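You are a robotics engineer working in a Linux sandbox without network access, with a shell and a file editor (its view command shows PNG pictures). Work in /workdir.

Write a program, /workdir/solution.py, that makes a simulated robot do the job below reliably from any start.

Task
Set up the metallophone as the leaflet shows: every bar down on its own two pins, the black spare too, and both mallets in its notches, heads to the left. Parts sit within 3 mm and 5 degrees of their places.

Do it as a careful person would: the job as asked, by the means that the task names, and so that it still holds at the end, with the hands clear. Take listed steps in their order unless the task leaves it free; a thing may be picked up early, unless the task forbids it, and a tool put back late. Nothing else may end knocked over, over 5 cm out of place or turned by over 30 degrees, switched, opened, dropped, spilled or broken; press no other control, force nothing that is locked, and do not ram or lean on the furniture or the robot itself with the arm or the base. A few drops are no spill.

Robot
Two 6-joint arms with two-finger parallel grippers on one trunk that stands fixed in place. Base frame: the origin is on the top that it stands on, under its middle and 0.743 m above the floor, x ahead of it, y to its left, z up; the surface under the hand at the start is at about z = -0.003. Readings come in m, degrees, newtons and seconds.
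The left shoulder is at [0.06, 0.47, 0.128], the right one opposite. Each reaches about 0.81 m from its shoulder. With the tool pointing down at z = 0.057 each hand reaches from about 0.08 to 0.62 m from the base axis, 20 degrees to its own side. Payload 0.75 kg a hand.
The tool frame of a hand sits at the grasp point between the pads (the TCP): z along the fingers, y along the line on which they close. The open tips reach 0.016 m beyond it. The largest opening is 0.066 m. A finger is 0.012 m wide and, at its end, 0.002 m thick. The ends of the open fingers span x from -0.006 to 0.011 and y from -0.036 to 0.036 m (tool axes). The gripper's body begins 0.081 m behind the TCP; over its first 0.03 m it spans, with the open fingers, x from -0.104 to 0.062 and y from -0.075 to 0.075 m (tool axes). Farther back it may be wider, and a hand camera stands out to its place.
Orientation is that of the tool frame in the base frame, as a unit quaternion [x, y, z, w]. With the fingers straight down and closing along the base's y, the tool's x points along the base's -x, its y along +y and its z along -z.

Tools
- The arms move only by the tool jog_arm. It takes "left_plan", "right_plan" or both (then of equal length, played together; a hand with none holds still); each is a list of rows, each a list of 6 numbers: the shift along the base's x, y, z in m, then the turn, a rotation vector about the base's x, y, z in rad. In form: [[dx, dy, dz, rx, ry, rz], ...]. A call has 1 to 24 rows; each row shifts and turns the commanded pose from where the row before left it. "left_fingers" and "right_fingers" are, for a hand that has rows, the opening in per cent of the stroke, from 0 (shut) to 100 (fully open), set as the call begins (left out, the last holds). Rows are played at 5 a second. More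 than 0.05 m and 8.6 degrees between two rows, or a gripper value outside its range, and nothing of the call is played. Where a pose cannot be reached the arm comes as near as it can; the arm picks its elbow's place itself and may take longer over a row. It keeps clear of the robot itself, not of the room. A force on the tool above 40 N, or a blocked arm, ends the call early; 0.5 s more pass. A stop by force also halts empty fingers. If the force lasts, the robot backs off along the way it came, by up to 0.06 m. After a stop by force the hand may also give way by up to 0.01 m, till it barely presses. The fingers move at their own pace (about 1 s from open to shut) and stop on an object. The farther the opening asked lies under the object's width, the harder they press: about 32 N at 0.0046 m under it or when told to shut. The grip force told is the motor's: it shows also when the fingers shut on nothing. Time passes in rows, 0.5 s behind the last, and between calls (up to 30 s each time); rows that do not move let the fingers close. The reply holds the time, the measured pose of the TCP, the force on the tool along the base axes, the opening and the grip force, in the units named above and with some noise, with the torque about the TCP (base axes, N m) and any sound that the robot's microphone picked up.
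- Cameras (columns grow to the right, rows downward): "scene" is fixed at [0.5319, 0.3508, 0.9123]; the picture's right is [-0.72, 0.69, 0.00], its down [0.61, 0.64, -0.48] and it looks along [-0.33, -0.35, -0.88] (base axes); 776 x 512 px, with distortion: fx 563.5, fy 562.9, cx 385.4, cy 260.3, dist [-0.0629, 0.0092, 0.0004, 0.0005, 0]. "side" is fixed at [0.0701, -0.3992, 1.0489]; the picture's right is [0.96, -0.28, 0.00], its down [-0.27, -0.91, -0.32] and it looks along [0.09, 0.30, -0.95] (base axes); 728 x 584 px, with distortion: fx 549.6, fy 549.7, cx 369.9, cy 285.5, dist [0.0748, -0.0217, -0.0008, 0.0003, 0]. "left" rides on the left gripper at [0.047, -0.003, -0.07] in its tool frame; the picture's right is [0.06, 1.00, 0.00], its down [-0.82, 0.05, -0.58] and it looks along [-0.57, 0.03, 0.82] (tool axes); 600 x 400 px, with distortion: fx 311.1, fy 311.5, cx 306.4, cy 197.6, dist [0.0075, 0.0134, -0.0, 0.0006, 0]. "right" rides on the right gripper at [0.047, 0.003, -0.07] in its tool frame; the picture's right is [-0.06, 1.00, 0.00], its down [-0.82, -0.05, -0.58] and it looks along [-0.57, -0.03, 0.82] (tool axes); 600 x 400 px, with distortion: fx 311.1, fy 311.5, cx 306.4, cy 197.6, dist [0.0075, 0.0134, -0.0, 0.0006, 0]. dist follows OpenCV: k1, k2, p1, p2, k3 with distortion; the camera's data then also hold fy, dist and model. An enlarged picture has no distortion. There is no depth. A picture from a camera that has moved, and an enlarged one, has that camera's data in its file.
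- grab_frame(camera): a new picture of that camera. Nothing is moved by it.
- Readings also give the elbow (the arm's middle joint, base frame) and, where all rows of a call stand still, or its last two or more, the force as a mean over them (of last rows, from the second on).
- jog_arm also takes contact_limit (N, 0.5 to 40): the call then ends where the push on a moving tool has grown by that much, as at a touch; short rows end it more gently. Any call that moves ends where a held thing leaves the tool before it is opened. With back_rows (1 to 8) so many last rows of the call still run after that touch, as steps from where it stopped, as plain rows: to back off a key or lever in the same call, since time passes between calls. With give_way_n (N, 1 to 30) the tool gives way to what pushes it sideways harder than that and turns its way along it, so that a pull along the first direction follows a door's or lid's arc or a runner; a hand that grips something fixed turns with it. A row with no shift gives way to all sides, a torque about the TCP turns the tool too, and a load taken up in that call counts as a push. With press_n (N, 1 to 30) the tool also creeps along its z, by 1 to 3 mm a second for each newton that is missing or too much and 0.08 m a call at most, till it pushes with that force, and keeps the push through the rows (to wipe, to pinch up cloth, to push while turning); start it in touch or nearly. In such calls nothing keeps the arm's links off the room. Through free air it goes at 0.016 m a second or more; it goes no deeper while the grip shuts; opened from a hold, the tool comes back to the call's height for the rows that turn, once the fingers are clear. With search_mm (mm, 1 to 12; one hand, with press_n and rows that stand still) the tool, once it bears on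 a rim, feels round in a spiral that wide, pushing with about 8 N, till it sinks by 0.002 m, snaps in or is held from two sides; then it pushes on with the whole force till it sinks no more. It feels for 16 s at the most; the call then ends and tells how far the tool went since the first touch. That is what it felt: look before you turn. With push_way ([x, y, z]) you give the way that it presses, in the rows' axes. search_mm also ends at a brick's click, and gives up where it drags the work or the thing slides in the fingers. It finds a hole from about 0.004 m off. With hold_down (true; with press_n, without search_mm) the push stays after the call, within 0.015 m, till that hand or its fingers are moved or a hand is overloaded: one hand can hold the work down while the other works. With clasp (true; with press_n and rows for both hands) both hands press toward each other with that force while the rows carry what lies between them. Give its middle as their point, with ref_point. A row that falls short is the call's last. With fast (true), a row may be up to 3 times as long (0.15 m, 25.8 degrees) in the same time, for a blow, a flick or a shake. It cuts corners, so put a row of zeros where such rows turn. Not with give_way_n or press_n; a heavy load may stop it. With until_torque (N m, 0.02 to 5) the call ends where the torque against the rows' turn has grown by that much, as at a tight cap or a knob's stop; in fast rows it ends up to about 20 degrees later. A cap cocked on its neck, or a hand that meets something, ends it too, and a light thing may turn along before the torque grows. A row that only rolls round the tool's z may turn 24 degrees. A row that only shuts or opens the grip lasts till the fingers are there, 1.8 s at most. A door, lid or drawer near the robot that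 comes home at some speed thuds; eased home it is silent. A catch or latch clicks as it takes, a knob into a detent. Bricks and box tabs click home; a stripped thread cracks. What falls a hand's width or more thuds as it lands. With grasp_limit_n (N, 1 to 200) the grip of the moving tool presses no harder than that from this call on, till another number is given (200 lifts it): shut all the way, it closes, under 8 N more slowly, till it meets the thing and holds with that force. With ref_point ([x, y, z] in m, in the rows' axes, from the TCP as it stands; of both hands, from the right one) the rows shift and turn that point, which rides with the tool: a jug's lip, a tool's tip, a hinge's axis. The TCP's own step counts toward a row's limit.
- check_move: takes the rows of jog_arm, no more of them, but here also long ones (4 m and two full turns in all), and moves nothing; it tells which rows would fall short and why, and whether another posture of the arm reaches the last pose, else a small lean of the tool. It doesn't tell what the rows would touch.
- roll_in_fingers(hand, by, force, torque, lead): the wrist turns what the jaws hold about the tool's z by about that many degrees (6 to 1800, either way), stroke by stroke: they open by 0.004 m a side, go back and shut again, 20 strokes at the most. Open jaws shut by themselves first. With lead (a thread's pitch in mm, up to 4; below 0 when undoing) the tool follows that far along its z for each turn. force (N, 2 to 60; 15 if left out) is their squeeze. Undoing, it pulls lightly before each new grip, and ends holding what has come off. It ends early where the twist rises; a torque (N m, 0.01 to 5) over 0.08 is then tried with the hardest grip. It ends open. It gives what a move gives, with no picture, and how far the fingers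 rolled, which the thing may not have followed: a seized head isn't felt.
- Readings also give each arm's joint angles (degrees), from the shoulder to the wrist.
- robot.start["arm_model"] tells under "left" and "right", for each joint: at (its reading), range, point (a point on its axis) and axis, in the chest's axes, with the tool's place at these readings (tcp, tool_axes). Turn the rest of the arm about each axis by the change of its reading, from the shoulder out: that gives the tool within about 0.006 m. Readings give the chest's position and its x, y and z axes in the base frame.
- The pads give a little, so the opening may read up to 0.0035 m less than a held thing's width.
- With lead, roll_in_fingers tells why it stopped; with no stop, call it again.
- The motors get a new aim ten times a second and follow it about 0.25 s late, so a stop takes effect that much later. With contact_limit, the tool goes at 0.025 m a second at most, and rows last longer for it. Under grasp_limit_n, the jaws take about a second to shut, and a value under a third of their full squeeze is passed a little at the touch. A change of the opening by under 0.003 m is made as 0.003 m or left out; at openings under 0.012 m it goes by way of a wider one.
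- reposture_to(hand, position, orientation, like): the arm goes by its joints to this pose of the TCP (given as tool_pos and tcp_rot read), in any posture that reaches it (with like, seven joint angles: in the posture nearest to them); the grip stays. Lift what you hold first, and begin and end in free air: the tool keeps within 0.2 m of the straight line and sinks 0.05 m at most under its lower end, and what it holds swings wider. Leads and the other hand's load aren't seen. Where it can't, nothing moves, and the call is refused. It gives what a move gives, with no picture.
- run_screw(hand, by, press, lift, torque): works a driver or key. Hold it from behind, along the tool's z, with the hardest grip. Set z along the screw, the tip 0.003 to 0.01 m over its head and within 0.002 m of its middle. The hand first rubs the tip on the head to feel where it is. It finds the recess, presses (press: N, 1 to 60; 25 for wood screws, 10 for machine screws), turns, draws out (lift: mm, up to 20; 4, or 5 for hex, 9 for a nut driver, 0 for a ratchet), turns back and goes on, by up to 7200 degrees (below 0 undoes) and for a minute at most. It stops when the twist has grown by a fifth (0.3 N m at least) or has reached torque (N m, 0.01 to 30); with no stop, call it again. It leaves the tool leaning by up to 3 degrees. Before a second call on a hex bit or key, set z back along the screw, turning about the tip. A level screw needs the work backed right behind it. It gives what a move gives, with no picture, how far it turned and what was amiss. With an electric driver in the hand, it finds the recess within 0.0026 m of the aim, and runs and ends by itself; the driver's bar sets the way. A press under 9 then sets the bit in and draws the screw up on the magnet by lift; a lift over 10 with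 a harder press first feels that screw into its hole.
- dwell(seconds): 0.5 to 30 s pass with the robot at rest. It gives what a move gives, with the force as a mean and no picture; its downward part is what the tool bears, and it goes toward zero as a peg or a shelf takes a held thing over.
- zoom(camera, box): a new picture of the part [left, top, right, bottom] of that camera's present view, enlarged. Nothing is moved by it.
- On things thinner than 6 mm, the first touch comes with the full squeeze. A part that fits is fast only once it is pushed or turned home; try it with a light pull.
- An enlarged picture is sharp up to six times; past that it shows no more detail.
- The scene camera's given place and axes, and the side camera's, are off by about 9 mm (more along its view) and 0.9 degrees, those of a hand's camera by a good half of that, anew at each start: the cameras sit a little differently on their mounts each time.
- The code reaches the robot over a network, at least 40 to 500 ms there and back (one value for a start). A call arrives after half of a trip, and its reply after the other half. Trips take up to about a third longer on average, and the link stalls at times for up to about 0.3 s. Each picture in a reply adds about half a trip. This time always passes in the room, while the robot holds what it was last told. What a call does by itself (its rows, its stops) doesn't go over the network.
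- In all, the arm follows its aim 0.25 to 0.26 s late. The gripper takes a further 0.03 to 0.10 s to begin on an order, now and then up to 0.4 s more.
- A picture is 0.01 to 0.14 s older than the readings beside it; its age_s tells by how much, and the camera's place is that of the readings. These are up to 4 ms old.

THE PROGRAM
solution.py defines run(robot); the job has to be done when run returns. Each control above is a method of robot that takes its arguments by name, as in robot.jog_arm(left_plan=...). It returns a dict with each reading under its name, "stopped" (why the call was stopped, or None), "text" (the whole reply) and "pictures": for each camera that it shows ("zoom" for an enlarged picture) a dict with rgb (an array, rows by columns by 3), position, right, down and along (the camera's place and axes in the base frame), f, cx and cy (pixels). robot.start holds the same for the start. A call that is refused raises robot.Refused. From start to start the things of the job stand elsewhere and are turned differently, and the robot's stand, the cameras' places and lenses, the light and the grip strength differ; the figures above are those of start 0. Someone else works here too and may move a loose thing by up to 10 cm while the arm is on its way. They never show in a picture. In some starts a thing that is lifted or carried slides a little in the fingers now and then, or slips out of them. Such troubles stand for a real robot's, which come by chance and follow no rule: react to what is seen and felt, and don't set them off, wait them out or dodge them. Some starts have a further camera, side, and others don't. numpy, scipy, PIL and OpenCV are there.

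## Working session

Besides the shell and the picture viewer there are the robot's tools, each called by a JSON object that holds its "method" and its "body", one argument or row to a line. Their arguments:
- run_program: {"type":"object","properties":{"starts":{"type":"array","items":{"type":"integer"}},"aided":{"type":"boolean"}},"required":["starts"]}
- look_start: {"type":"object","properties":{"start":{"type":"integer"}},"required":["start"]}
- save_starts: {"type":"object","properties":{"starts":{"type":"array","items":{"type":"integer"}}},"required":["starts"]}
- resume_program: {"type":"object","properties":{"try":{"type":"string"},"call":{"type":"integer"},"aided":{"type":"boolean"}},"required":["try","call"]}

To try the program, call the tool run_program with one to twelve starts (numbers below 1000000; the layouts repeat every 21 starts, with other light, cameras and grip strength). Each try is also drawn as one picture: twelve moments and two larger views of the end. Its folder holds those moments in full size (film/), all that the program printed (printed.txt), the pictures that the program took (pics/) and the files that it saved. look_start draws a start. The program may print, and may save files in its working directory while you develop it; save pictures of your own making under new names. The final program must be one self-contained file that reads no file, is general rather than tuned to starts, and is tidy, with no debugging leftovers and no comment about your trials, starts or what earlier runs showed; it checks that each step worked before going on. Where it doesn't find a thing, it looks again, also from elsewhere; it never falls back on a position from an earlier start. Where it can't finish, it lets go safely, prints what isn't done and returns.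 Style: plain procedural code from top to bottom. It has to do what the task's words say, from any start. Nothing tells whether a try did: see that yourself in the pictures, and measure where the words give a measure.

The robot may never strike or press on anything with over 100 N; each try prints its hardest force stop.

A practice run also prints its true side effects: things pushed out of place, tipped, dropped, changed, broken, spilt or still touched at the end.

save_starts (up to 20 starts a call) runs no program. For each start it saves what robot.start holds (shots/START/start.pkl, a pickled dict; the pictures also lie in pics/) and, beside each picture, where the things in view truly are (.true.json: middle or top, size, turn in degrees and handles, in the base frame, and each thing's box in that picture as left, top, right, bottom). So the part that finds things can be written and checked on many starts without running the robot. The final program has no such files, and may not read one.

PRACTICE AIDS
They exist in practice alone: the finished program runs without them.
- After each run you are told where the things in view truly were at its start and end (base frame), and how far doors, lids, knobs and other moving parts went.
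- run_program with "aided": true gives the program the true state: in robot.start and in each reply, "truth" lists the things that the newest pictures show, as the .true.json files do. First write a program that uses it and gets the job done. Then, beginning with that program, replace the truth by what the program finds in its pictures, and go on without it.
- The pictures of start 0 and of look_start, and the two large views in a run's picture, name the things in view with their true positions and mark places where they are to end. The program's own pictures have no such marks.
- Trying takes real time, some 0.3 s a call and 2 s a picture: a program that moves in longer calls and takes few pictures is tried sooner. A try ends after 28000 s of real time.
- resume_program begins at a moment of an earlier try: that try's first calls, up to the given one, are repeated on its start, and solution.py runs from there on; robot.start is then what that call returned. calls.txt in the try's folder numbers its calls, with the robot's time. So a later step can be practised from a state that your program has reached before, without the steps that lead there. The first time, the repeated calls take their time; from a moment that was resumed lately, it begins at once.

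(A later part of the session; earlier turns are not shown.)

```bash
cd /workdir && wc -l src/*.py && cat src/a_head.py src/b_model.py
```

```text
   86 src/a_head.py
  125 src/b_model.py
  260 src/c_track.py
  239 src/d_arm.py
  217 src/e_find.py
  224 src/f_sight.py
  124 src/g_plan.py
  279 src/h_job.py
   82 src/z_debug.py
 1636 total
"""Sets up the metallophone: the spare bar, the bars from long to short, then the two mallets."""
from itertools import product
from types import SimpleNamespace

import cv2
import numpy as np
from scipy.optimize import linear_sum_assignment
from scipy.spatial.transform import Rotation

MM = 0.001
DEG = np.pi / 180
UP = np.array([0.0, 0.0, 1.0])


# ---------------------------------------------------------------- poses

def pose(position=(0, 0, 0), rotation=None):
    T = np.eye(4)
    T[:3, 3] = position
    if rotation is not None:
        T[:3, :3] = rotation
    return T


def turn(vector):
    return Rotation.from_rotvec(vector).as_matrix()


def turn_of(R):
    return Rotation.from_matrix(R[:3, :3]).as_rotvec()


def flat(x, y, z, yaw=0.0):
    return pose((x, y, z), turn(UP * yaw))


def inv(T):
    return pose(-T[:3, :3].T @ T[:3, 3], T[:3, :3].T)


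def moved(T, points):
    return np.asarray(points) @ T[:3, :3].T + T[:3, 3]


def shifted(T, shift):
    return pose(T[:3, 3] + shift, T[:3, :3])


def yaw_of(T):
    return np.arctan2(T[1, 0], T[0, 0])


def wrap(angle):
    return (angle + np.pi) % (2 * np.pi) - np.pi


def unit(v):
    return v / (np.linalg.norm(v, axis=-1, keepdims=True) + 1e-12)


def norm(v):
    return np.linalg.norm(v, axis=-1)


def twist(d):
    """The pose change for six numbers: a shift and a rotation vector."""
    return pose(d[:3], turn(d[3:]))


def twist_of(T):
    return np.r_[T[:3, 3], turn_of(T)]


def carry(T):
    """The matrix that takes a twist given in the axes of T to the axes that T is given in."""
    A = np.zeros((6, 6))
    A[:3, :3] = A[3:, 3:] = T[:3, :3]
    A[:3, 3:] = np.cross(T[:3, 3], T[:3, :3].T).T
    return A


def doubt(shift, tilt, about=None):
    """Covariance of a pose: shifts in mm and turns in degrees, along and about the axes of a pose."""
    sigma = np.r_[np.ones(3) * shift * MM, np.ones(3) * tilt * DEG]
    A = np.eye(6) if about is None else carry(about)
    return A @ np.diag(sigma ** 2) @ A.T


# ---------------------------------------------------------------- shapes of the things (sizes in mm)

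COLOURS = {'red': (175, 35, 38), 'orange': (215, 105, 35), 'yellow': (205, 165, 35), 'green': (45, 125, 50),
           'teal': (35, 135, 135), 'blue': (35, 65, 150), 'purple': (95, 45, 135), 'black': (38, 38, 38),
           'wood': (165, 120, 75), 'felt': (95, 35, 36), 'pin': (24, 24, 24), 'table': (195, 185, 160),
           'shade': (105, 80, 55), 'ball': (30, 70, 150), 'stick': (205, 160, 105)}
SCALE = list(zip(['red', 'orange', 'yellow', 'green', 'teal', 'blue', 'purple'], 'CDEFGAB'))
PITCH, LONGEST, SHORTER, BAR_LINE = 27.0, 172.0, 6.5, 27.0
BAR_WIDTH, BAR_THICK, BEVEL, HOLE, NODE = 20.0, 5.0, 0.22, 3.0, 0.276
BOARD, FELT, PIN_HEIGHT = 10.0, 42.7, 15.0
SPARE_SEAT, SPARE_LENGTH = (112.0, 104.0, 22.6), 114.0
NOTCH_BLOCKS, NOTCH_LINE, NOTCH_APART, NOTCH_FLOOR, NOTCH_TOP = (-75.0, 85.0), -88.4, 15.7, 24.0, 31.3
HEAD, STICK, STICK_END, HEAD_SEAT = 10.9, 3.5, 233.0, -110.0
FINGER = np.array([(13.5, 14.4, -13.4), (7.4, 1.9, 16.1), (7.4, 0.2, 16.1), (-2.3, 0.05, 15.8), (-15.8, 3.8, -21.4)]) * MM


def solid(kind, centre, half, colour, trust=1.0, slant=0.0, taper=1.0):
    """A box, an upright rod, a lying stick, a ball or a hole; trust is the weight of its edges in a fit."""
    A = np.diag(np.asarray(half, float) * MM)
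    A[1, 0] = slant * A[0, 0]
    if kind == 'stick':
        kind, A = 'rod', A[:, [2, 0, 1]]
    return SimpleNamespace(kind=kind, c=np.asarray(centre, float) * MM, A=A, colour=colour, trust=trust, taper=taper)


def block(x, y, half_x, half_y, foot, top, colour, trust, slant=0.0):
    return solid('box', (x, y, (foot + top) / 2), (half_x, half_y, (top - foot) / 2), colour, trust, slant)


def placed(shape, T, trust=1.0):
    return [SimpleNamespace(**{**vars(s), 'c': moved(T, s.c), 'A': T[:3, :3] @ s.A, 'trust': s.trust * trust}) for s in shape]


def distance_to(shape, points):
    """How far points are from the nearest solid of a shape; below 0 inside one."""
    best = np.full(points.shape[:-1], 1.0)
    for s in shape:
        if s.kind != 'hole':
            B = np.linalg.inv(s.A)
            beyond = (np.abs((points - s.c) @ B.T) - 1) / norm(B)
            best = np.minimum(best, norm(beyond.clip(0)) + beyond.max(-1).clip(None, 0))
    return best


def bar_shape(colour, length):
    """A bar about its middle: x across it, y along it and toward the top of its letter."""
    half = np.array((BAR_WIDTH, length, BAR_THICK)) / 2 - BEVEL
    holes = [solid('hole', (0, side * NODE * length, half[2]), (HOLE, HOLE, 2 * half[2]), colour, 2.5) for side in (-1, 1)]
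    return [solid('box', (0, 0, 0), half, colour)] + holes


def mallet_shape():
    """A mallet about the middle of its head, the stick along y."""
    return [solid('ball', (0, 0, 0), (HEAD, HEAD, HEAD), 'ball', 2.0),
            solid('stick', (0, (STICK_END + HEAD) / 2, 0), (STICK, (STICK_END - HEAD) / 2, STICK), 'stick', 0.5)]


def pin_shape(x, y, foot):
    return [solid('rod', (x, y, foot + 5.75), (1.8, 1.8, 5.75), 'pin'),
            solid('rod', (x, y, foot + PIN_HEIGHT - 1.75), (1.8, 1.8, 1.75), 'pin', taper=0.45)]


def frame_shape():
    """The frame over the middle of its foot: x from the long bars to the short ones, y away from the player."""
    parts = [block(0, 0, 189.7, 117.7, 0, BOARD, 'wood', 0.4)]
    for side in (-1, 1):
        y, slant = BAR_LINE + side * NODE * (LONGEST - 6 * SHORTER), -side * NODE * SHORTER / PITCH
        parts += [block(0, y, 180, 6, BOARD, FELT - 2.7, 'wood', 0, slant),
                  block(0, y, 180, 4.85, FELT - 2.7, FELT, 'felt', 1, slant),
                  block(side * 176, BAR_LINE, 5, 36.7 - side * 11.7, BOARD, 38, 'wood', 0)]
        for x in PITCH * np.arange(-6, 7):
            parts += pin_shape(x, y + slant * x, FELT)
        x, y, top = np.add(SPARE_SEAT, (side * NODE * SPARE_LENGTH, 0, 0))
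        parts += [block(x, y, 5.7, 9.7, BOARD, top, 'felt', 0.7)] + pin_shape(x, y, top)
    for x in NOTCH_BLOCKS:
        parts.append(block(x, NOTCH_LINE, 4.85, 28.25, BOARD, NOTCH_FLOOR, 'wood', 0.5))
        for y, half in ((0, 11.25), (-24.2, 4.05), (24.2, 4.05)):
            parts.append(block(x, NOTCH_LINE + y, 4.85, half, NOTCH_FLOOR, NOTCH_TOP, 'wood', 0.5))
    return parts


def finger_outline(width):
    """The edges by which the hand's camera sees the two fingers, in the tool's axes."""
    parts = []
    for side in (-1, 1):
        points = (FINGER + (0, width / 2, 0)) * (1, side, 1)
        for a, b, out in zip(points, points[1:], ((1, 0, 1), (1, 0, 1), (0, -side, 0), (0, -side, 0))):
            A = np.array([out, np.cross(out, b - a), (b - a) / 2]).T
            parts.append(SimpleNamespace(kind='line', c=(a + b) / 2, A=A, colour='pin', trust=1.0, taper=1.0))
    return parts


def on_axis(*places):
    return np.array([(0, y, 0) for y in places]) * MM


def make_part(name, seat, **facts):
    """A part lies along its y. Its keys are the points that must meet the seat, which takes it from the height entry."""
    return SimpleNamespace(name=name, seat=seat, T=None, score=0.0, rest=None, ruled_out=[], missed=[], **facts)


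def make_bar(name, colour, letter, length, seat, yaw):
    return make_part(name, flat(*np.add(seat, (0, 0, BAR_THICK / 2)) * MM, yaw), is_bar=True, colour=colour, letter=letter,
                     length=length * MM, width=BAR_WIDTH * MM, thick=BAR_THICK * MM, belly=BAR_THICK / 2 * MM,
                     shape=bar_shape(colour, length),
                     ends=on_axis(-length / 2, length / 2), keys=on_axis(-NODE * length, NODE * length), entry=PIN_HEIGHT * MM)


def make_mallet(name, side):
    seat = flat(*np.array((HEAD_SEAT, NOTCH_LINE + side * NOTCH_APART, NOTCH_FLOOR + STICK)) * MM, -np.pi / 2)
    return make_part(name, seat, is_bar=False, width=2 * STICK * MM, thick=2 * STICK * MM, belly=HEAD * MM, shape=mallet_shape(),
                     ends=on_axis(-HEAD, STICK_END), keys=on_axis(*np.subtract(NOTCH_BLOCKS, HEAD_SEAT)),
                     entry=(NOTCH_TOP - NOTCH_FLOOR) * MM)


def leaflet_steps():
    """The parts in the leaflet's order, each with its seat in the frame's axes."""
    parts = [make_bar('spare black bar', 'black', 'F#', SPARE_LENGTH, SPARE_SEAT, -np.pi / 2)]
    for k in range(13):
        colour, letter = SCALE[k % 7]
        name = ('long ' if k < 7 else 'short ') + colour + ' bar'
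        parts.append(make_bar(name, colour, letter, LONGEST - k * SHORTER, ((k - 6) * PITCH, BAR_LINE, FELT), 0.0))
    return parts + [make_mallet('first mallet', 1), make_mallet('second mallet', -1)]
```

```bash
cd /workdir && cat src/c_track.py src/d_arm.py
```

```text
# ---------------------------------------------------------------- fitting shapes to a picture

OPPONENT = np.array([[0.2, 0.2, 0.2], [0.707, -0.707, 0.0], [0.408, 0.408, -0.816]], np.float32)
BOX_EDGES = np.array([np.roll([[[0, 0, 1], [a, 0, 0], [0, b, 0]]], k, axis=2)[0]
                      for k in range(3) for a in (-1, 1) for b in (-1, 1)], float)


def tone(rgb):
    """Brightness and two hue axes; differences of these don't depend on exposure or colour cast."""
    return np.log(np.asarray(rgb, np.float32) + 14) @ OPPONENT.T


def view_of(picture):
    R = np.array([picture['right'], picture['down'], picture['along']]).T
    rgb = np.asarray(picture['rgb'])
    return SimpleNamespace(T=pose(picture['position'], Rotation.from_matrix(R).as_matrix()), rgb=rgb, tone=tone(rgb),
                           f=np.array([picture['f'], picture.get('fy', picture['f'])]),
                           centre=np.array([picture['cx'], picture['cy']]),
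                           dist=np.array(picture.get('dist', np.zeros(5))), size=np.array(rgb.shape[1::-1]),
                           hidden=np.zeros(rgb.shape[:2], np.uint8))


def project(view, points):
    """Pixels of points given in the camera's axes."""
    depth = np.maximum(points[..., 2], 0.005)
    x, y = np.clip(points[..., 0] / depth, -2, 2), np.clip(points[..., 1] / depth, -2, 2)
    k1, k2, p1, p2, k3 = view.dist
    r2 = np.minimum(x * x + y * y, 2.0)
    gain = 1 + r2 * (k1 + r2 * (k2 + r2 * k3))
    bent = [x * gain + 2 * p1 * x * y + p2 * (r2 + 2 * x * x), y * gain + p1 * (r2 + 2 * y * y) + 2 * p2 * x * y]
    return np.stack(bent, -1) * view.f + view.centre


def sample(image, pixels):
    """An image's values at an array of pixels with two or more dimensions."""
    grid = pixels.reshape(pixels.shape[0], -1, 2).astype(np.float32)
    values = cv2.remap(image, grid, None, cv2.INTER_LINEAR, borderMode=cv2.BORDER_REPLICATE)
    return values.reshape(pixels.shape[:-1] + image.shape[2:])


def in_sight(view, pixels, margin=3):
    inside = np.all((pixels > margin) & (pixels < view.size - 1 - margin), -1)
    at = np.clip(np.round(pixels), 0, view.size - 1).astype(int)
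    return inside & (view.hidden[at[..., 1], at[..., 0]] == 0)


def outline(s):
    """The edges of a solid given in the camera's axes: rows of start, end, outward way, and whether it is a crease."""
    if s.kind == 'box':
        along, one, two = (BOX_EDGES[:, k] @ s.A.T for k in range(3))
        middle = s.c + one + two
        normals = [unit(BOX_EDGES[:, k] @ np.linalg.inv(s.A)) for k in (1, 2)]
        front = [np.sum(n * unit(middle), 1) < -0.02 for n in normals]
        out = np.where(front[0][:, None], two, one)
        keep = front[0] | front[1]
        return (middle - along)[keep], (middle + along)[keep], unit(out)[keep], (front[0] & front[1])[keep]
    radius, axis = norm(s.A[:, 0]), s.A[:, 2]
    if s.kind == 'line':
        return (s.c - axis)[None], (s.c + axis)[None], unit(s.A.T[:1]), np.zeros(1, bool)
    if s.kind == 'rod':
        across = unit(np.cross(axis, s.c))
        out = np.array([across, -across])
        return s.c - axis + out * radius, s.c + axis + out * radius * s.taper, out, np.zeros(2, bool)
    if s.kind == 'ball':
        a = unit(np.cross(s.c, [0.3, 1, 0]))
        b = unit(np.cross(s.c, a))
        radius /= np.sqrt(max(1 - (radius / norm(s.c)) ** 2, 0.1))
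    else:
        a, b = unit(s.A[:, 0]), unit(s.A[:, 1])
    angle = np.linspace(0, 2 * np.pi, 17)[:, None]
    ring = np.cos(angle) * a + np.sin(angle) * b
    out = unit(ring[1:] + ring[:-1]) * (1 if s.kind == 'ball' else -1)
    ring = s.c + ring * radius * 1.015
    start, end = ring[:-1], ring[1:]
    if s.kind == 'hole':
        lower = (start + end) / 2 - axis
        shows = norm(lower * (s.c @ axis / (lower @ axis))[:, None] - s.c) < 0.75 * radius
        start, end, out = np.r_[start, start[shows] - axis], np.r_[end, end[shows] - axis], np.r_[out, out[shows]]
    return start, end, out, np.zeros(len(out), bool)


def first_hit(solids, rays, skip):
    """For rays from the camera: the solid that each meets first (-1 for none), and at what multiple of its length."""
    best, which = np.full(len(rays), np.inf), np.full(len(rays), -1)
    for k, s in enumerate(solids):
        if s.kind in ('hole', 'line'):
            continue
        B = np.linalg.inv(s.A * ([0.85, 0.85, 1] if s.kind == 'rod' else 0.8 if s.kind == 'ball' else 1))
        origin, way = -B @ s.c, rays @ B.T + 1e-12
        a, b = (-1 - origin) / way, (1 - origin) / way
        near, far = np.minimum(a, b).max(1), np.maximum(a, b).min(1)
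        hit = (near < far) & (near > 0) & (near < best) & (skip != k)
        for hole in solids[k + 1:k + 3]:
            if hole.kind == 'hole':
                hit[hit] = norm(rays[hit] * near[hit, None] - hole.c) > norm(hole.A[:, 0])
        best[hit], which[hit] = near[hit], k
    return which, best


def edge_points(view, T, shape, others, ground):
    """Points on the visible edges of a shape at T (camera's axes), with the change of tone expected across each."""
    solids = placed(shape, T) + list(others)
    rows = []
    for k, s in enumerate(solids[:len(shape)]):
        if s.trust > 0 and not (s.kind == 'hole' and s.A[:, 2] @ s.c > 0):
            edges = outline(s)
            rows.append(np.c_[edges + (np.full(len(edges[0]), k),)])
    rows = np.concatenate(rows)
    start, end = rows[:, 0:3], rows[:, 3:6]
    span = norm(end - start) * view.f[0] / np.maximum((start[:, 2] + end[:, 2]) / 2, 0.06) / 5
    count = np.clip(np.round(span), 1, 150).astype(int)
    index = np.repeat(np.arange(len(rows)), count)
    share = (np.arange(len(index)) - np.repeat(np.cumsum(count) - count, count) + 0.5) / count[index]
    points = start[index] + share[:, None] * (end - start)[index]
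    pixels = project(view, points)
    keep = in_sight(view, pixels) & (points[:, 2] > 0.02)
    points, pixels, index = points[keep], pixels[keep], index[keep]
    along, out, crease, owner = unit(end - start)[index], rows[index, 6:9], rows[index, 9] > 0, rows[index, 10].astype(int)
    tangent = project(view, points + along * MM) - pixels
    normal = unit(tangent[:, ::-1] * [1, -1])
    normal *= np.sign(np.sum(normal * (project(view, points + out * MM) - pixels), 1) + 1e-12)[:, None]
    step = np.c_[normal * points[:, 2:] / view.f * 1.5, np.zeros(len(points))]
    is_hole = np.array([s.kind == 'hole' for s in solids])[owner]
    skip = np.where(is_hole, np.where(np.array([s.kind == 'box' for s in solids])[owner - 1], owner - 1, owner - 2), owner)
    _, inner = first_hit(solids, points - step, skip)
    behind, outer = first_hit(solids, points + step, skip)
    tones = tone([COLOURS[s.colour] for s in solids] + [COLOURS[ground]])
    change = tones[behind] - tones[owner]
    free = is_hole | np.array([s.colour == 'stick' for s in solids])[owner]
    plain = ~free & (crease | (norm(change) < 0.05))
    weight = np.array([s.trust for s in solids])[owner] * np.clip(span / count, 0.2, 1)[index]
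    slack = 1 - 1.5 * MM / norm(points)
    keep = (inner > slack) & (outer > 1 - 4 * MM / norm(points)) & (norm(tangent) > 0.15 * view.f[0] * MM / points[:, 2])
    keep &= ~plain | (np.array([s.colour == 'wood' for s in solids])[owner])
    change[plain] = [1, 0, 0]
    return SimpleNamespace(points=points[keep], pixels=pixels[keep], normal=normal[keep], change=unit(change[keep]),
                           plain=plain[keep], free=free[keep], long=norm(end - start)[index][keep] > 0.05,
                           weight=(weight * np.where(plain, 0.4, 1))[keep], owner=owner[keep])


def some_of(edges, chosen):
    return SimpleNamespace(**{key: value[chosen] for key, value in vars(edges).items()})


def agreement(steps, edges):
    """How well tone steps (points, ..., 3) match those expected; a crease may step either way, a free edge anyhow."""
    shape = (-1,) + (1,) * (steps.ndim - 2)
    size, along = norm(steps), np.sum(steps * edges.change.reshape(shape + (3,)), -1)
    along = np.where(edges.plain.reshape(shape), np.abs(along), np.maximum(along, 0))
    return np.where(edges.free.reshape(shape), 0.8 * size, along * along / (size + 1e-6))


def find_edges(view, edges, reach):
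    """For each edge point: how far along its normal the matching edge lies in the picture, and how clear it is."""
    offsets = np.arange(-reach - 2, reach + 2.01, 0.5)
    line = edges.pixels[:, None] + offsets[:, None] * edges.normal[:, None]
    side = edges.normal[:, None, ::-1] * [1, -1]
    profile = sum(sample(view.tone, line + k * side) for k in (-1.5, -0.5, 0.5, 1.5)) / 4
    steps = (profile[:, 6:] + profile[:, 5:-1] + profile[:, 4:-2] - profile[:, 2:-4] - profile[:, 1:-5] - profile[:, :-6]) / 3
    match, offsets = agreement(steps, edges), offsets[3:-3]
    peak = (match[:, 1:-1] >= match[:, 2:]) & (match[:, 1:-1] > match[:, :-2])
    merit = peak * np.sqrt(match[:, 1:-1]) * np.exp(-0.5 * (offsets[1:-1] / reach) ** 2)
    at, row = merit.argmax(1) + 1, np.arange(len(match))
    before, top, after = match[row, at - 1], match[row, at], match[row, at + 1]
    fine = np.clip(0.25 * (before - after) / np.minimum(before - 2 * top + after, -1e-9), -0.25, 0.25)
    return offsets[at] + fine, np.clip((top - 0.015) / 0.06, 0, 1) * (merit.max(1) > 0)


def edge_slopes(view, T, edges):
    """How far each edge point goes along its normal (pixels) for a twist of the shape in its own axes."""
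    x, y, z = edges.points.T
    n = edges.normal * view.f
    pull = np.c_[n[:, 0] / z, n[:, 1] / z, -(n[:, 0] * x + n[:, 1] * y) / z ** 2] @ T[:3, :3]
    return np.c_[pull, np.cross(moved(inv(T), edges.points), pull)]


def search_pose(view, T, cov, edges, widest):
    """Tries many poses around T, narrowing in on the one at which the picture supports these edges best."""
    if len(edges.points) < 8:
        return T
    random = np.random.default_rng(0)
    edges = some_of(edges, random.permutation(len(edges.points))[:260])
    local = moved(inv(T), edges.points)
    pivot = pose(local.mean(0))
    prior = carry(inv(pivot)) @ cov @ carry(inv(pivot)).T
    slopes, local, stiff = edge_slopes(view, T @ pivot, edges), local - local.mean(0), np.linalg.inv(prior)
    trials = random.multivariate_normal(np.zeros(6), prior * 1.5, min(900000 // len(local), 9000))
    trials[0] = 0
    blur = np.clip(np.sqrt(np.mean(np.sum(slopes @ prior * slopes, 1))) / 4, 1.2, widest)
    while True:
        soft = cv2.GaussianBlur(view.tone, (0, 0), blur * 0.7)
        R = T[:3, :3] @ turn(trials[:, 3:])
        points = np.einsum('hij,nj->nhi', R, local, optimize=True) + moved(T @ pivot, trials[:, :3])
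        pixels = project(view, points.astype(np.float32))
        step = edges.normal[:, None] * blur
        match = agreement(sample(soft, pixels + step) - sample(soft, pixels - step), edges)
        match = np.where(in_sight(view, pixels, 0), match / (match + 0.1), 0.15)
        score = edges.weight @ match / edges.weight.sum() - 0.002 * np.sum(trials @ stiff * trials, 1)
        best = trials[np.argsort(-score)[:30]]
        if blur < 1.2:
            return T @ pivot @ twist(best[0]) @ inv(pivot)
        blur *= 0.7
        near = np.linalg.inv(slopes.T @ slopes / len(slopes) / (1.5 * blur) ** 2 + stiff * 4)
        trials = np.r_[best, np.repeat(best, 30, 0) + random.multivariate_normal(np.zeros(6), near, 900)]


def refine_pose(view, T, T0, cov, edges_at):
    """Draws a shape from T onto the nearest edges. support is the share of them that show, off the way from T0 in sigmas."""
    stiff = np.linalg.inv(cov)
    for reach in (4.0, 3.0, 2.0, 2.0):
        edges = edges_at(T)
        if len(edges.points) < 8:
            return SimpleNamespace(T=T0, support=0.0, count=0, off=0.0)
        gap, clear = find_edges(view, edges, reach)
        slopes, so_far, d = edge_slopes(view, T, edges), twist_of(inv(T0) @ T), np.zeros(6)
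        for _ in range(4):
            weight = edges.weight * clear / (1 + ((gap - slopes @ d) / (0.3 * reach)) ** 2) ** 2
            d = np.linalg.solve((slopes.T * weight) @ slopes + stiff, (slopes.T * weight) @ gap - stiff @ so_far)
        T = T @ twist(d)
    good, firm, so_far = clear * (np.abs(gap - slopes @ d) < 1.2), edges.weight * ~edges.plain, twist_of(inv(T0) @ T)
    return SimpleNamespace(T=T, support=firm @ good / (firm.sum() + 1e-9), count=firm @ good, edges=edges, good=good,
                           off=np.sqrt(so_far @ stiff @ so_far), lines=slopes[edges.long])


def merit_of(fit):
    return fit.support - 0.002 * fit.off ** 2


def fit_pose(view, T0, shape, cov, others=(), ground='table'):
    """Fits a shape expected at T0 (camera's axes) with covariance cov (its own axes) to the edges in a picture.

    A second search keeps the long edges where the first one has put them and looks for the small features alone.
    """
    def edges_at(T):
        return edge_points(view, T, shape, others, ground)

    first = refine_pose(view, search_pose(view, T0, cov, edges_at(T0), 5.0), T0, cov, edges_at)
    if first.count < 8:
        return first
    held = first.lines.T @ first.lines / max(len(first.lines), 1) / 0.8 ** 2
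    left = np.linalg.inv(held + np.linalg.inv(cov))
    T = T0 @ twist(left @ held @ twist_of(inv(T0) @ first.T))
    edges = edges_at(T)
    second = refine_pose(view, search_pose(view, T, left * 1.5, some_of(edges, ~edges.long), 2.4), T0, cov, edges_at)
    return max(first, second, key=merit_of)


def hide_fingers(view, mount, width):
    """Marks the part of a hand's picture that its fingers and their carriages cover."""
    view.hidden[:] = 0
    for side in (-1, 1):
        outer, inner = FINGER[1] + 2.2 * (FINGER[0] - FINGER[1]), FINGER[3] + 1.8 * (FINGER[4] - FINGER[3])
        finger = np.vstack([outer, FINGER[1:4], inner])
        carriage = np.array([(x, y, z) for x, z in ((27, -41), (0, -55), (22, -55)) for y in (8, 60)]) * MM
        for points in (finger, carriage):
            pixels = project(view, moved(inv(mount), (points + (0, width / 2, 0)) * (1, side, 1)))
            cv2.fillConvexPoly(view.hidden, cv2.convexHull(np.round(pixels).astype(np.int32)), 1)
    view.hidden = cv2.dilate(view.hidden, np.ones((9, 9), np.uint8))


# ---------------------------------------------------------------- the arms

STROKE, WRIST, REACH, TIP = 0.066, 0.2, 0.592, np.array([0.0025, 0.0, 0.016])
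DOWN = np.diag([-1.0, 1.0, -1.0])
TRAVEL, MIDDLE = 0.088, 0.3


class Setback(Exception):
    """A step didn't work out; the job goes on from what is then seen."""


def make_arm(robot, name):
    """offset is what the true joint angles have more than the read ones; side is where each joint is in its play."""
    model, start = robot.start['arm_model'][name], robot.start
    live = [k for k, (low, high) in enumerate(model['range']) if high > low]
    chest = pose(start['chest position'], np.array(start['chest axes']).T)
    home = pose(model['tcp'], Rotation.from_matrix(np.array(model['tool_axes']).T).as_matrix())
    arm = SimpleNamespace(robot=robot, name=name, live=live, zero=np.radians(model['at'])[live], home=chest @ home,
                          limits=np.radians(model['range'])[live], points=moved(chest, model['point'])[live],
                          axes=unit(np.array(model['axis'])[live] @ chest[:3, :3].T), offset=np.zeros(6),
                          side=np.zeros(6), held=None, grip=None, move=None, parked=False, adrift=True, calibrated=False)
    note_readings(arm, start)
    arm.mount = arm.told_mount = inv(tool_pose(arm)) @ view_of(start['pictures'][name]).T
    return arm


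def note_readings(arm, reply):
    read = pose(reply[arm.name + '_tool_pos'], Rotation.from_quat(reply[arm.name + '_tcp_rot']).as_matrix())
    arm.joints = solve_joints(arm, read, np.radians(reply[arm.name + '_joint angles'])[arm.live])
    arm.width = reply[arm.name + '_gripper_width']


def tool_at(arm, joints):
    """The tool's pose at these joint angles, and how it shifts and turns with each of them."""
    T, axes, points = np.eye(4), [], []
    for axis, point, angle in zip(arm.axes, arm.points, joints - arm.zero):
        axes.append(T[:3, :3] @ axis)
        points.append(moved(T, point))
        R = cv2.Rodrigues(axis * angle)[0]
        T = T @ pose(point - R @ point, R)
    T = T @ arm.home
    return T, np.r_[np.cross(axes, T[:3, 3] - points).T, np.transpose(axes)]


def tool_pose(arm):
    return tool_at(arm, arm.joints + arm.offset)[0]


def step_between(A, B):
    """The shift and the turn, both in the base's axes, that lead from one pose to another."""
    return np.r_[B[:3, 3] - A[:3, 3], turn_of(B @ inv(A))]


def solve_joints(arm, T, joints):
    """The joint angles near the given ones that bring the tool nearest to T."""
    for _ in range(30):
        here, J = tool_at(arm, joints)
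        miss = step_between(here, T)
        if norm(miss) < 1e-5:
            break
        change = np.linalg.solve(J.T @ J + 1e-5 * np.eye(6), J.T @ miss)
        joints = joints + change / max(1, np.abs(change).max() / 0.4)
    return joints


def stretch(arm, T):
    """The distance from the shoulder to the wrist, for one tool pose or an array of them."""
    return norm(T[..., :3, 3] - WRIST * T[..., :3, 2] - arm.points[1])


def within_limits(arm, joints, margin):
    return np.all((joints > arm.limits[:, 0] + margin) & (joints < arm.limits[:, 1] - margin))


def joints_for(arm, T, margin=2 * DEG):
    """The joint readings that put the tool at T with the elbow up, or None."""
    if not 0.18 < stretch(arm, T) < REACH + 5 * MM:
        return None
    x, y, _ = moved(T, (0, 0, -WRIST)) - arm.points[1]
    joints = np.r_[np.arctan2(y, x) * arm.axes[0, 2], np.radians([15, 75, 0, 90, 0])]
    joints[5] = yaw_of(inv(tool_at(arm, joints)[0]) @ T) * (arm.axes[5] @ arm.home[:3, 2])
    joints = wrap(solve_joints(arm, T, joints) - arm.offset)
    return joints if within_limits(arm, joints, margin) else None


def jog(arm, rows, opening=None):
    order = {arm.name + '_plan': [[float(v) for v in row] for row in rows]}
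    if opening is not None:
        order[arm.name + '_fingers'] = float(np.clip(100 * opening / STROKE, 0, 100))
    reply = arm.robot.jog_arm(**order)
    note_readings(arm, reply)
    arm.parked = False
    if reply['stopped']:
        arm.side = np.zeros(6)
        raise Setback('the %s arm was stopped: %s' % (arm.name, reply['stopped']))


def play_and_sag(arm, joints):
    """How far friction makes each joint trail its command, and how far the arm's weight bends it."""
    lever = norm((tool_at(arm, joints)[0][:3, 3] - arm.points[1])[:2])
    return np.radians([0.33, 0.33 + 0.85 * lever, 0.4, 0.18, 0.18, 0.33]), np.radians([0, 1.7 * lever, 0.6, 0, 0, 0])


def aim_for(arm, joints, side):
    """The command that leaves the joints at these angles when they bear on this side of their play."""
    play, sag = play_and_sag(arm, joints)
    return joints + play * side - sag


def line(arm, start, end, bow=0.0, turn_midway=False):
    """Tool poses along a line from one joint command to another; the line may bow along x."""
    first, last = (tool_at(arm, aim)[0][:3, 3] for aim in (start, end))
    poses = []
    for u in np.linspace(0, 1, 25):
        shares = np.r_[[u] * 5, np.clip(3 * u - 1, 0, 1) if turn_midway else u]
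        position = first + u * (last - first) + (4 * u * (1 - u) * bow, 0, 0)
        poses.append(pose(position, tool_at(arm, start + shares * (end - start))[0][:3, :3]))
    return poses


def rows_along(poses, pace, least=2):
    """Rows that lead along some poses, easing in and out; pace is their mean length."""
    steps = np.array([step_between(a, b) for a, b in zip(poses, poses[1:])])
    way = np.r_[0, np.cumsum(np.maximum(norm(steps[:, :3]) / pace, norm(steps[:, 3:]) / (5 * DEG)) + 1e-9)]
    t = np.linspace(0, 1, max(least, int(np.ceil(way[-1]))) + 1)
    stops = []
    for at in np.interp(t * t * (3 - 2 * t) * way[-1], way, np.arange(len(way))):
        k = min(int(at), len(steps) - 1)
        stops.append(pose(poses[k][:3, 3] + (at - k) * steps[k, :3], turn((at - k) * steps[k, 3:]) @ poses[k][:3, :3]))
    return [step_between(a, b) for a, b in zip(stops, stops[1:])]


def play_rows(arm, rows, settle, opening):
    rows = rows + [np.zeros(6)] * settle
    first = (len(rows) - 1) % 24 + 1
    jog(arm, rows[:first], opening)
    for k in range(first, len(rows), 24):
        jog(arm, rows[k:k + 24])


def take_up(arm, side):
    """Rows that bring the joints to bear on one side of their play without moving them."""
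    if np.abs(side - arm.side).max() < 0.05:
        return []
    return rows_along(line(arm, aim_for(arm, arm.joints, arm.side), aim_for(arm, arm.joints, side)), 0.02, 3)


def joints_near(arm, T):
    goal = solve_joints(arm, T, arm.joints + arm.offset) - arm.offset
    if stretch(arm, T) > REACH + 8 * MM or not within_limits(arm, goal, 0):
        raise Setback('the %s arm is at the end of its reach' % arm.name)
    return goal


def go(arm, T, pace=0.012, settle=4, opening=None):
    """A short straight move of the tool; a joint is not reversed for a trifle."""
    start, change = arm.joints, joints_near(arm, T) - arm.joints
    change[(change * arm.side <= 0) & (np.abs(change) < 0.12 * DEG)] = 0
    side = np.where(change == 0, arm.side, np.sign(change))
    rows = rows_along(line(arm, aim_for(arm, start, side), aim_for(arm, start + change, side)), pace)
    play_rows(arm, take_up(arm, side) + rows, settle, opening)
    arm.side = side


def come_down(arm, T, gain=1.0, opening=None):
    """An exact move: its last stretch is straight down, and on it the joints bear on the same side every time."""
    goal = joints_near(arm, T)
    fall = goal - solve_joints(arm, shifted(T, UP * 8 * MM), goal + arm.offset) + arm.offset
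    goal, side = arm.joints + gain * (goal - arm.joints), np.where(np.abs(fall) > 0.05 * DEG, np.sign(fall), 1.0)
    aims = [aim_for(arm, arm.joints, arm.side), aim_for(arm, goal - fall - 0.15 * DEG * side, -side),
            aim_for(arm, goal - fall, side), aim_for(arm, goal, side)]
    rows = [row for a, b, least in zip(aims, aims[1:], (4, 2, 5)) for row in rows_along(line(arm, a, b), 0.012, least)]
    play_rows(arm, rows, 4, opening)
    arm.side = side


def lowest_point(arm, T):
    tip = moved(T, TIP)[2]
    return tip if arm.held is None else min(tip, moved(T @ arm.grip, arm.held.ends)[:, 2].min() - arm.held.belly)


def lifted(arm, T, height=TRAVEL, reach=REACH + 4 * MM):
    """A tool pose raised till the hand and its load are at a height, and drawn in as far as the reach needs."""
    T = shifted(T, UP * max(height - lowest_point(arm, T), 0))
    inward = unit((arm.points[1] - moved(T, (0, 0, -WRIST))) * [1, 1, 0])
    while stretch(arm, T) > reach and T[2, 3] < arm.points[1, 2] + 0.3:
        T = shifted(T, inward * MM)
    return T


def rise(arm, height=TRAVEL, settle=0):
    here = tool_pose(arm)
    if lowest_point(arm, here) < height - 0.012:
        go(arm, lifted(arm, here, height), 0.015, settle=settle)


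def travel(arm, T, opening=None, settle=4):
    """Takes the tool over the things to T, clear of what stands around the table's middle; a mallet is turned midway."""
    goal = joints_for(arm, T)
    if goal is None:
        raise Setback('the %s arm does not reach there' % arm.name)
    rise(arm)
    side = np.where(np.abs(goal - arm.joints) > 0.1 * DEG, np.sign(goal - arm.joints), arm.side)
    a, b = tool_pose(arm)[:3, 3], T[:3, 3]
    unwieldy = arm.held is not None and not arm.held.is_bar and abs(goal[5] - arm.joints[5]) > 30 * DEG
    bow = (MIDDLE - (a[0] + b[0]) / 2) * np.clip((abs(a[1] - b[1]) - 0.1) / 0.3 + unwieldy, 0, 0.6)
    aim = aim_for(arm, goal, side)
    poses = line(arm, aim_for(arm, arm.joints, arm.side), aim, bow, unwieldy)
    floor = min(lowest_point(arm, poses[0]), lowest_point(arm, poses[-1]))
    reach = max(REACH + 4 * MM, stretch(arm, poses[0]), stretch(arm, poses[-1]))
    humps = 0.04 * unwieldy * np.sin(np.linspace(0, np.pi, len(poses)))
    poses = [lifted(arm, stop, floor + hump, reach) for stop, hump in zip(poses, humps)]
    play_rows(arm, rows_along(poses, 0.03), settle, opening)
    play, sag = play_and_sag(arm, goal)
    arm.side = np.clip((aim + sag - arm.joints) / play, -1, 1)


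def upright(arm, azimuth, radius, height):
    """The tool pointing down at a distance from the shoulder, its camera looking outward; azimuth counts inward."""
    way = -np.sign(arm.points[1, 1]) * azimuth
    x, y, _ = arm.points[1] + radius * np.array([np.cos(way), np.sin(way), 0])
    return pose((x, y, height), turn(UP * way) @ DOWN)


def park(arm):
    if not arm.parked:
        travel(arm, upright(arm, 0, 0.25, 0.22), None if arm.held else STROKE, 0)
        arm.parked = True


def look(arm):
    """A picture from the hand, placed where the camera is believed to be."""
    view = view_of(arm.robot.grab_frame(camera=arm.name)['pictures'][arm.name])
    arm.joints = solve_joints(arm, view.T @ inv(arm.told_mount), arm.joints)
    view.T = tool_pose(arm) @ arm.mount
    hide_fingers(view, arm.mount, arm.width if arm.held is None else arm.held.width - MM)
    return view
```

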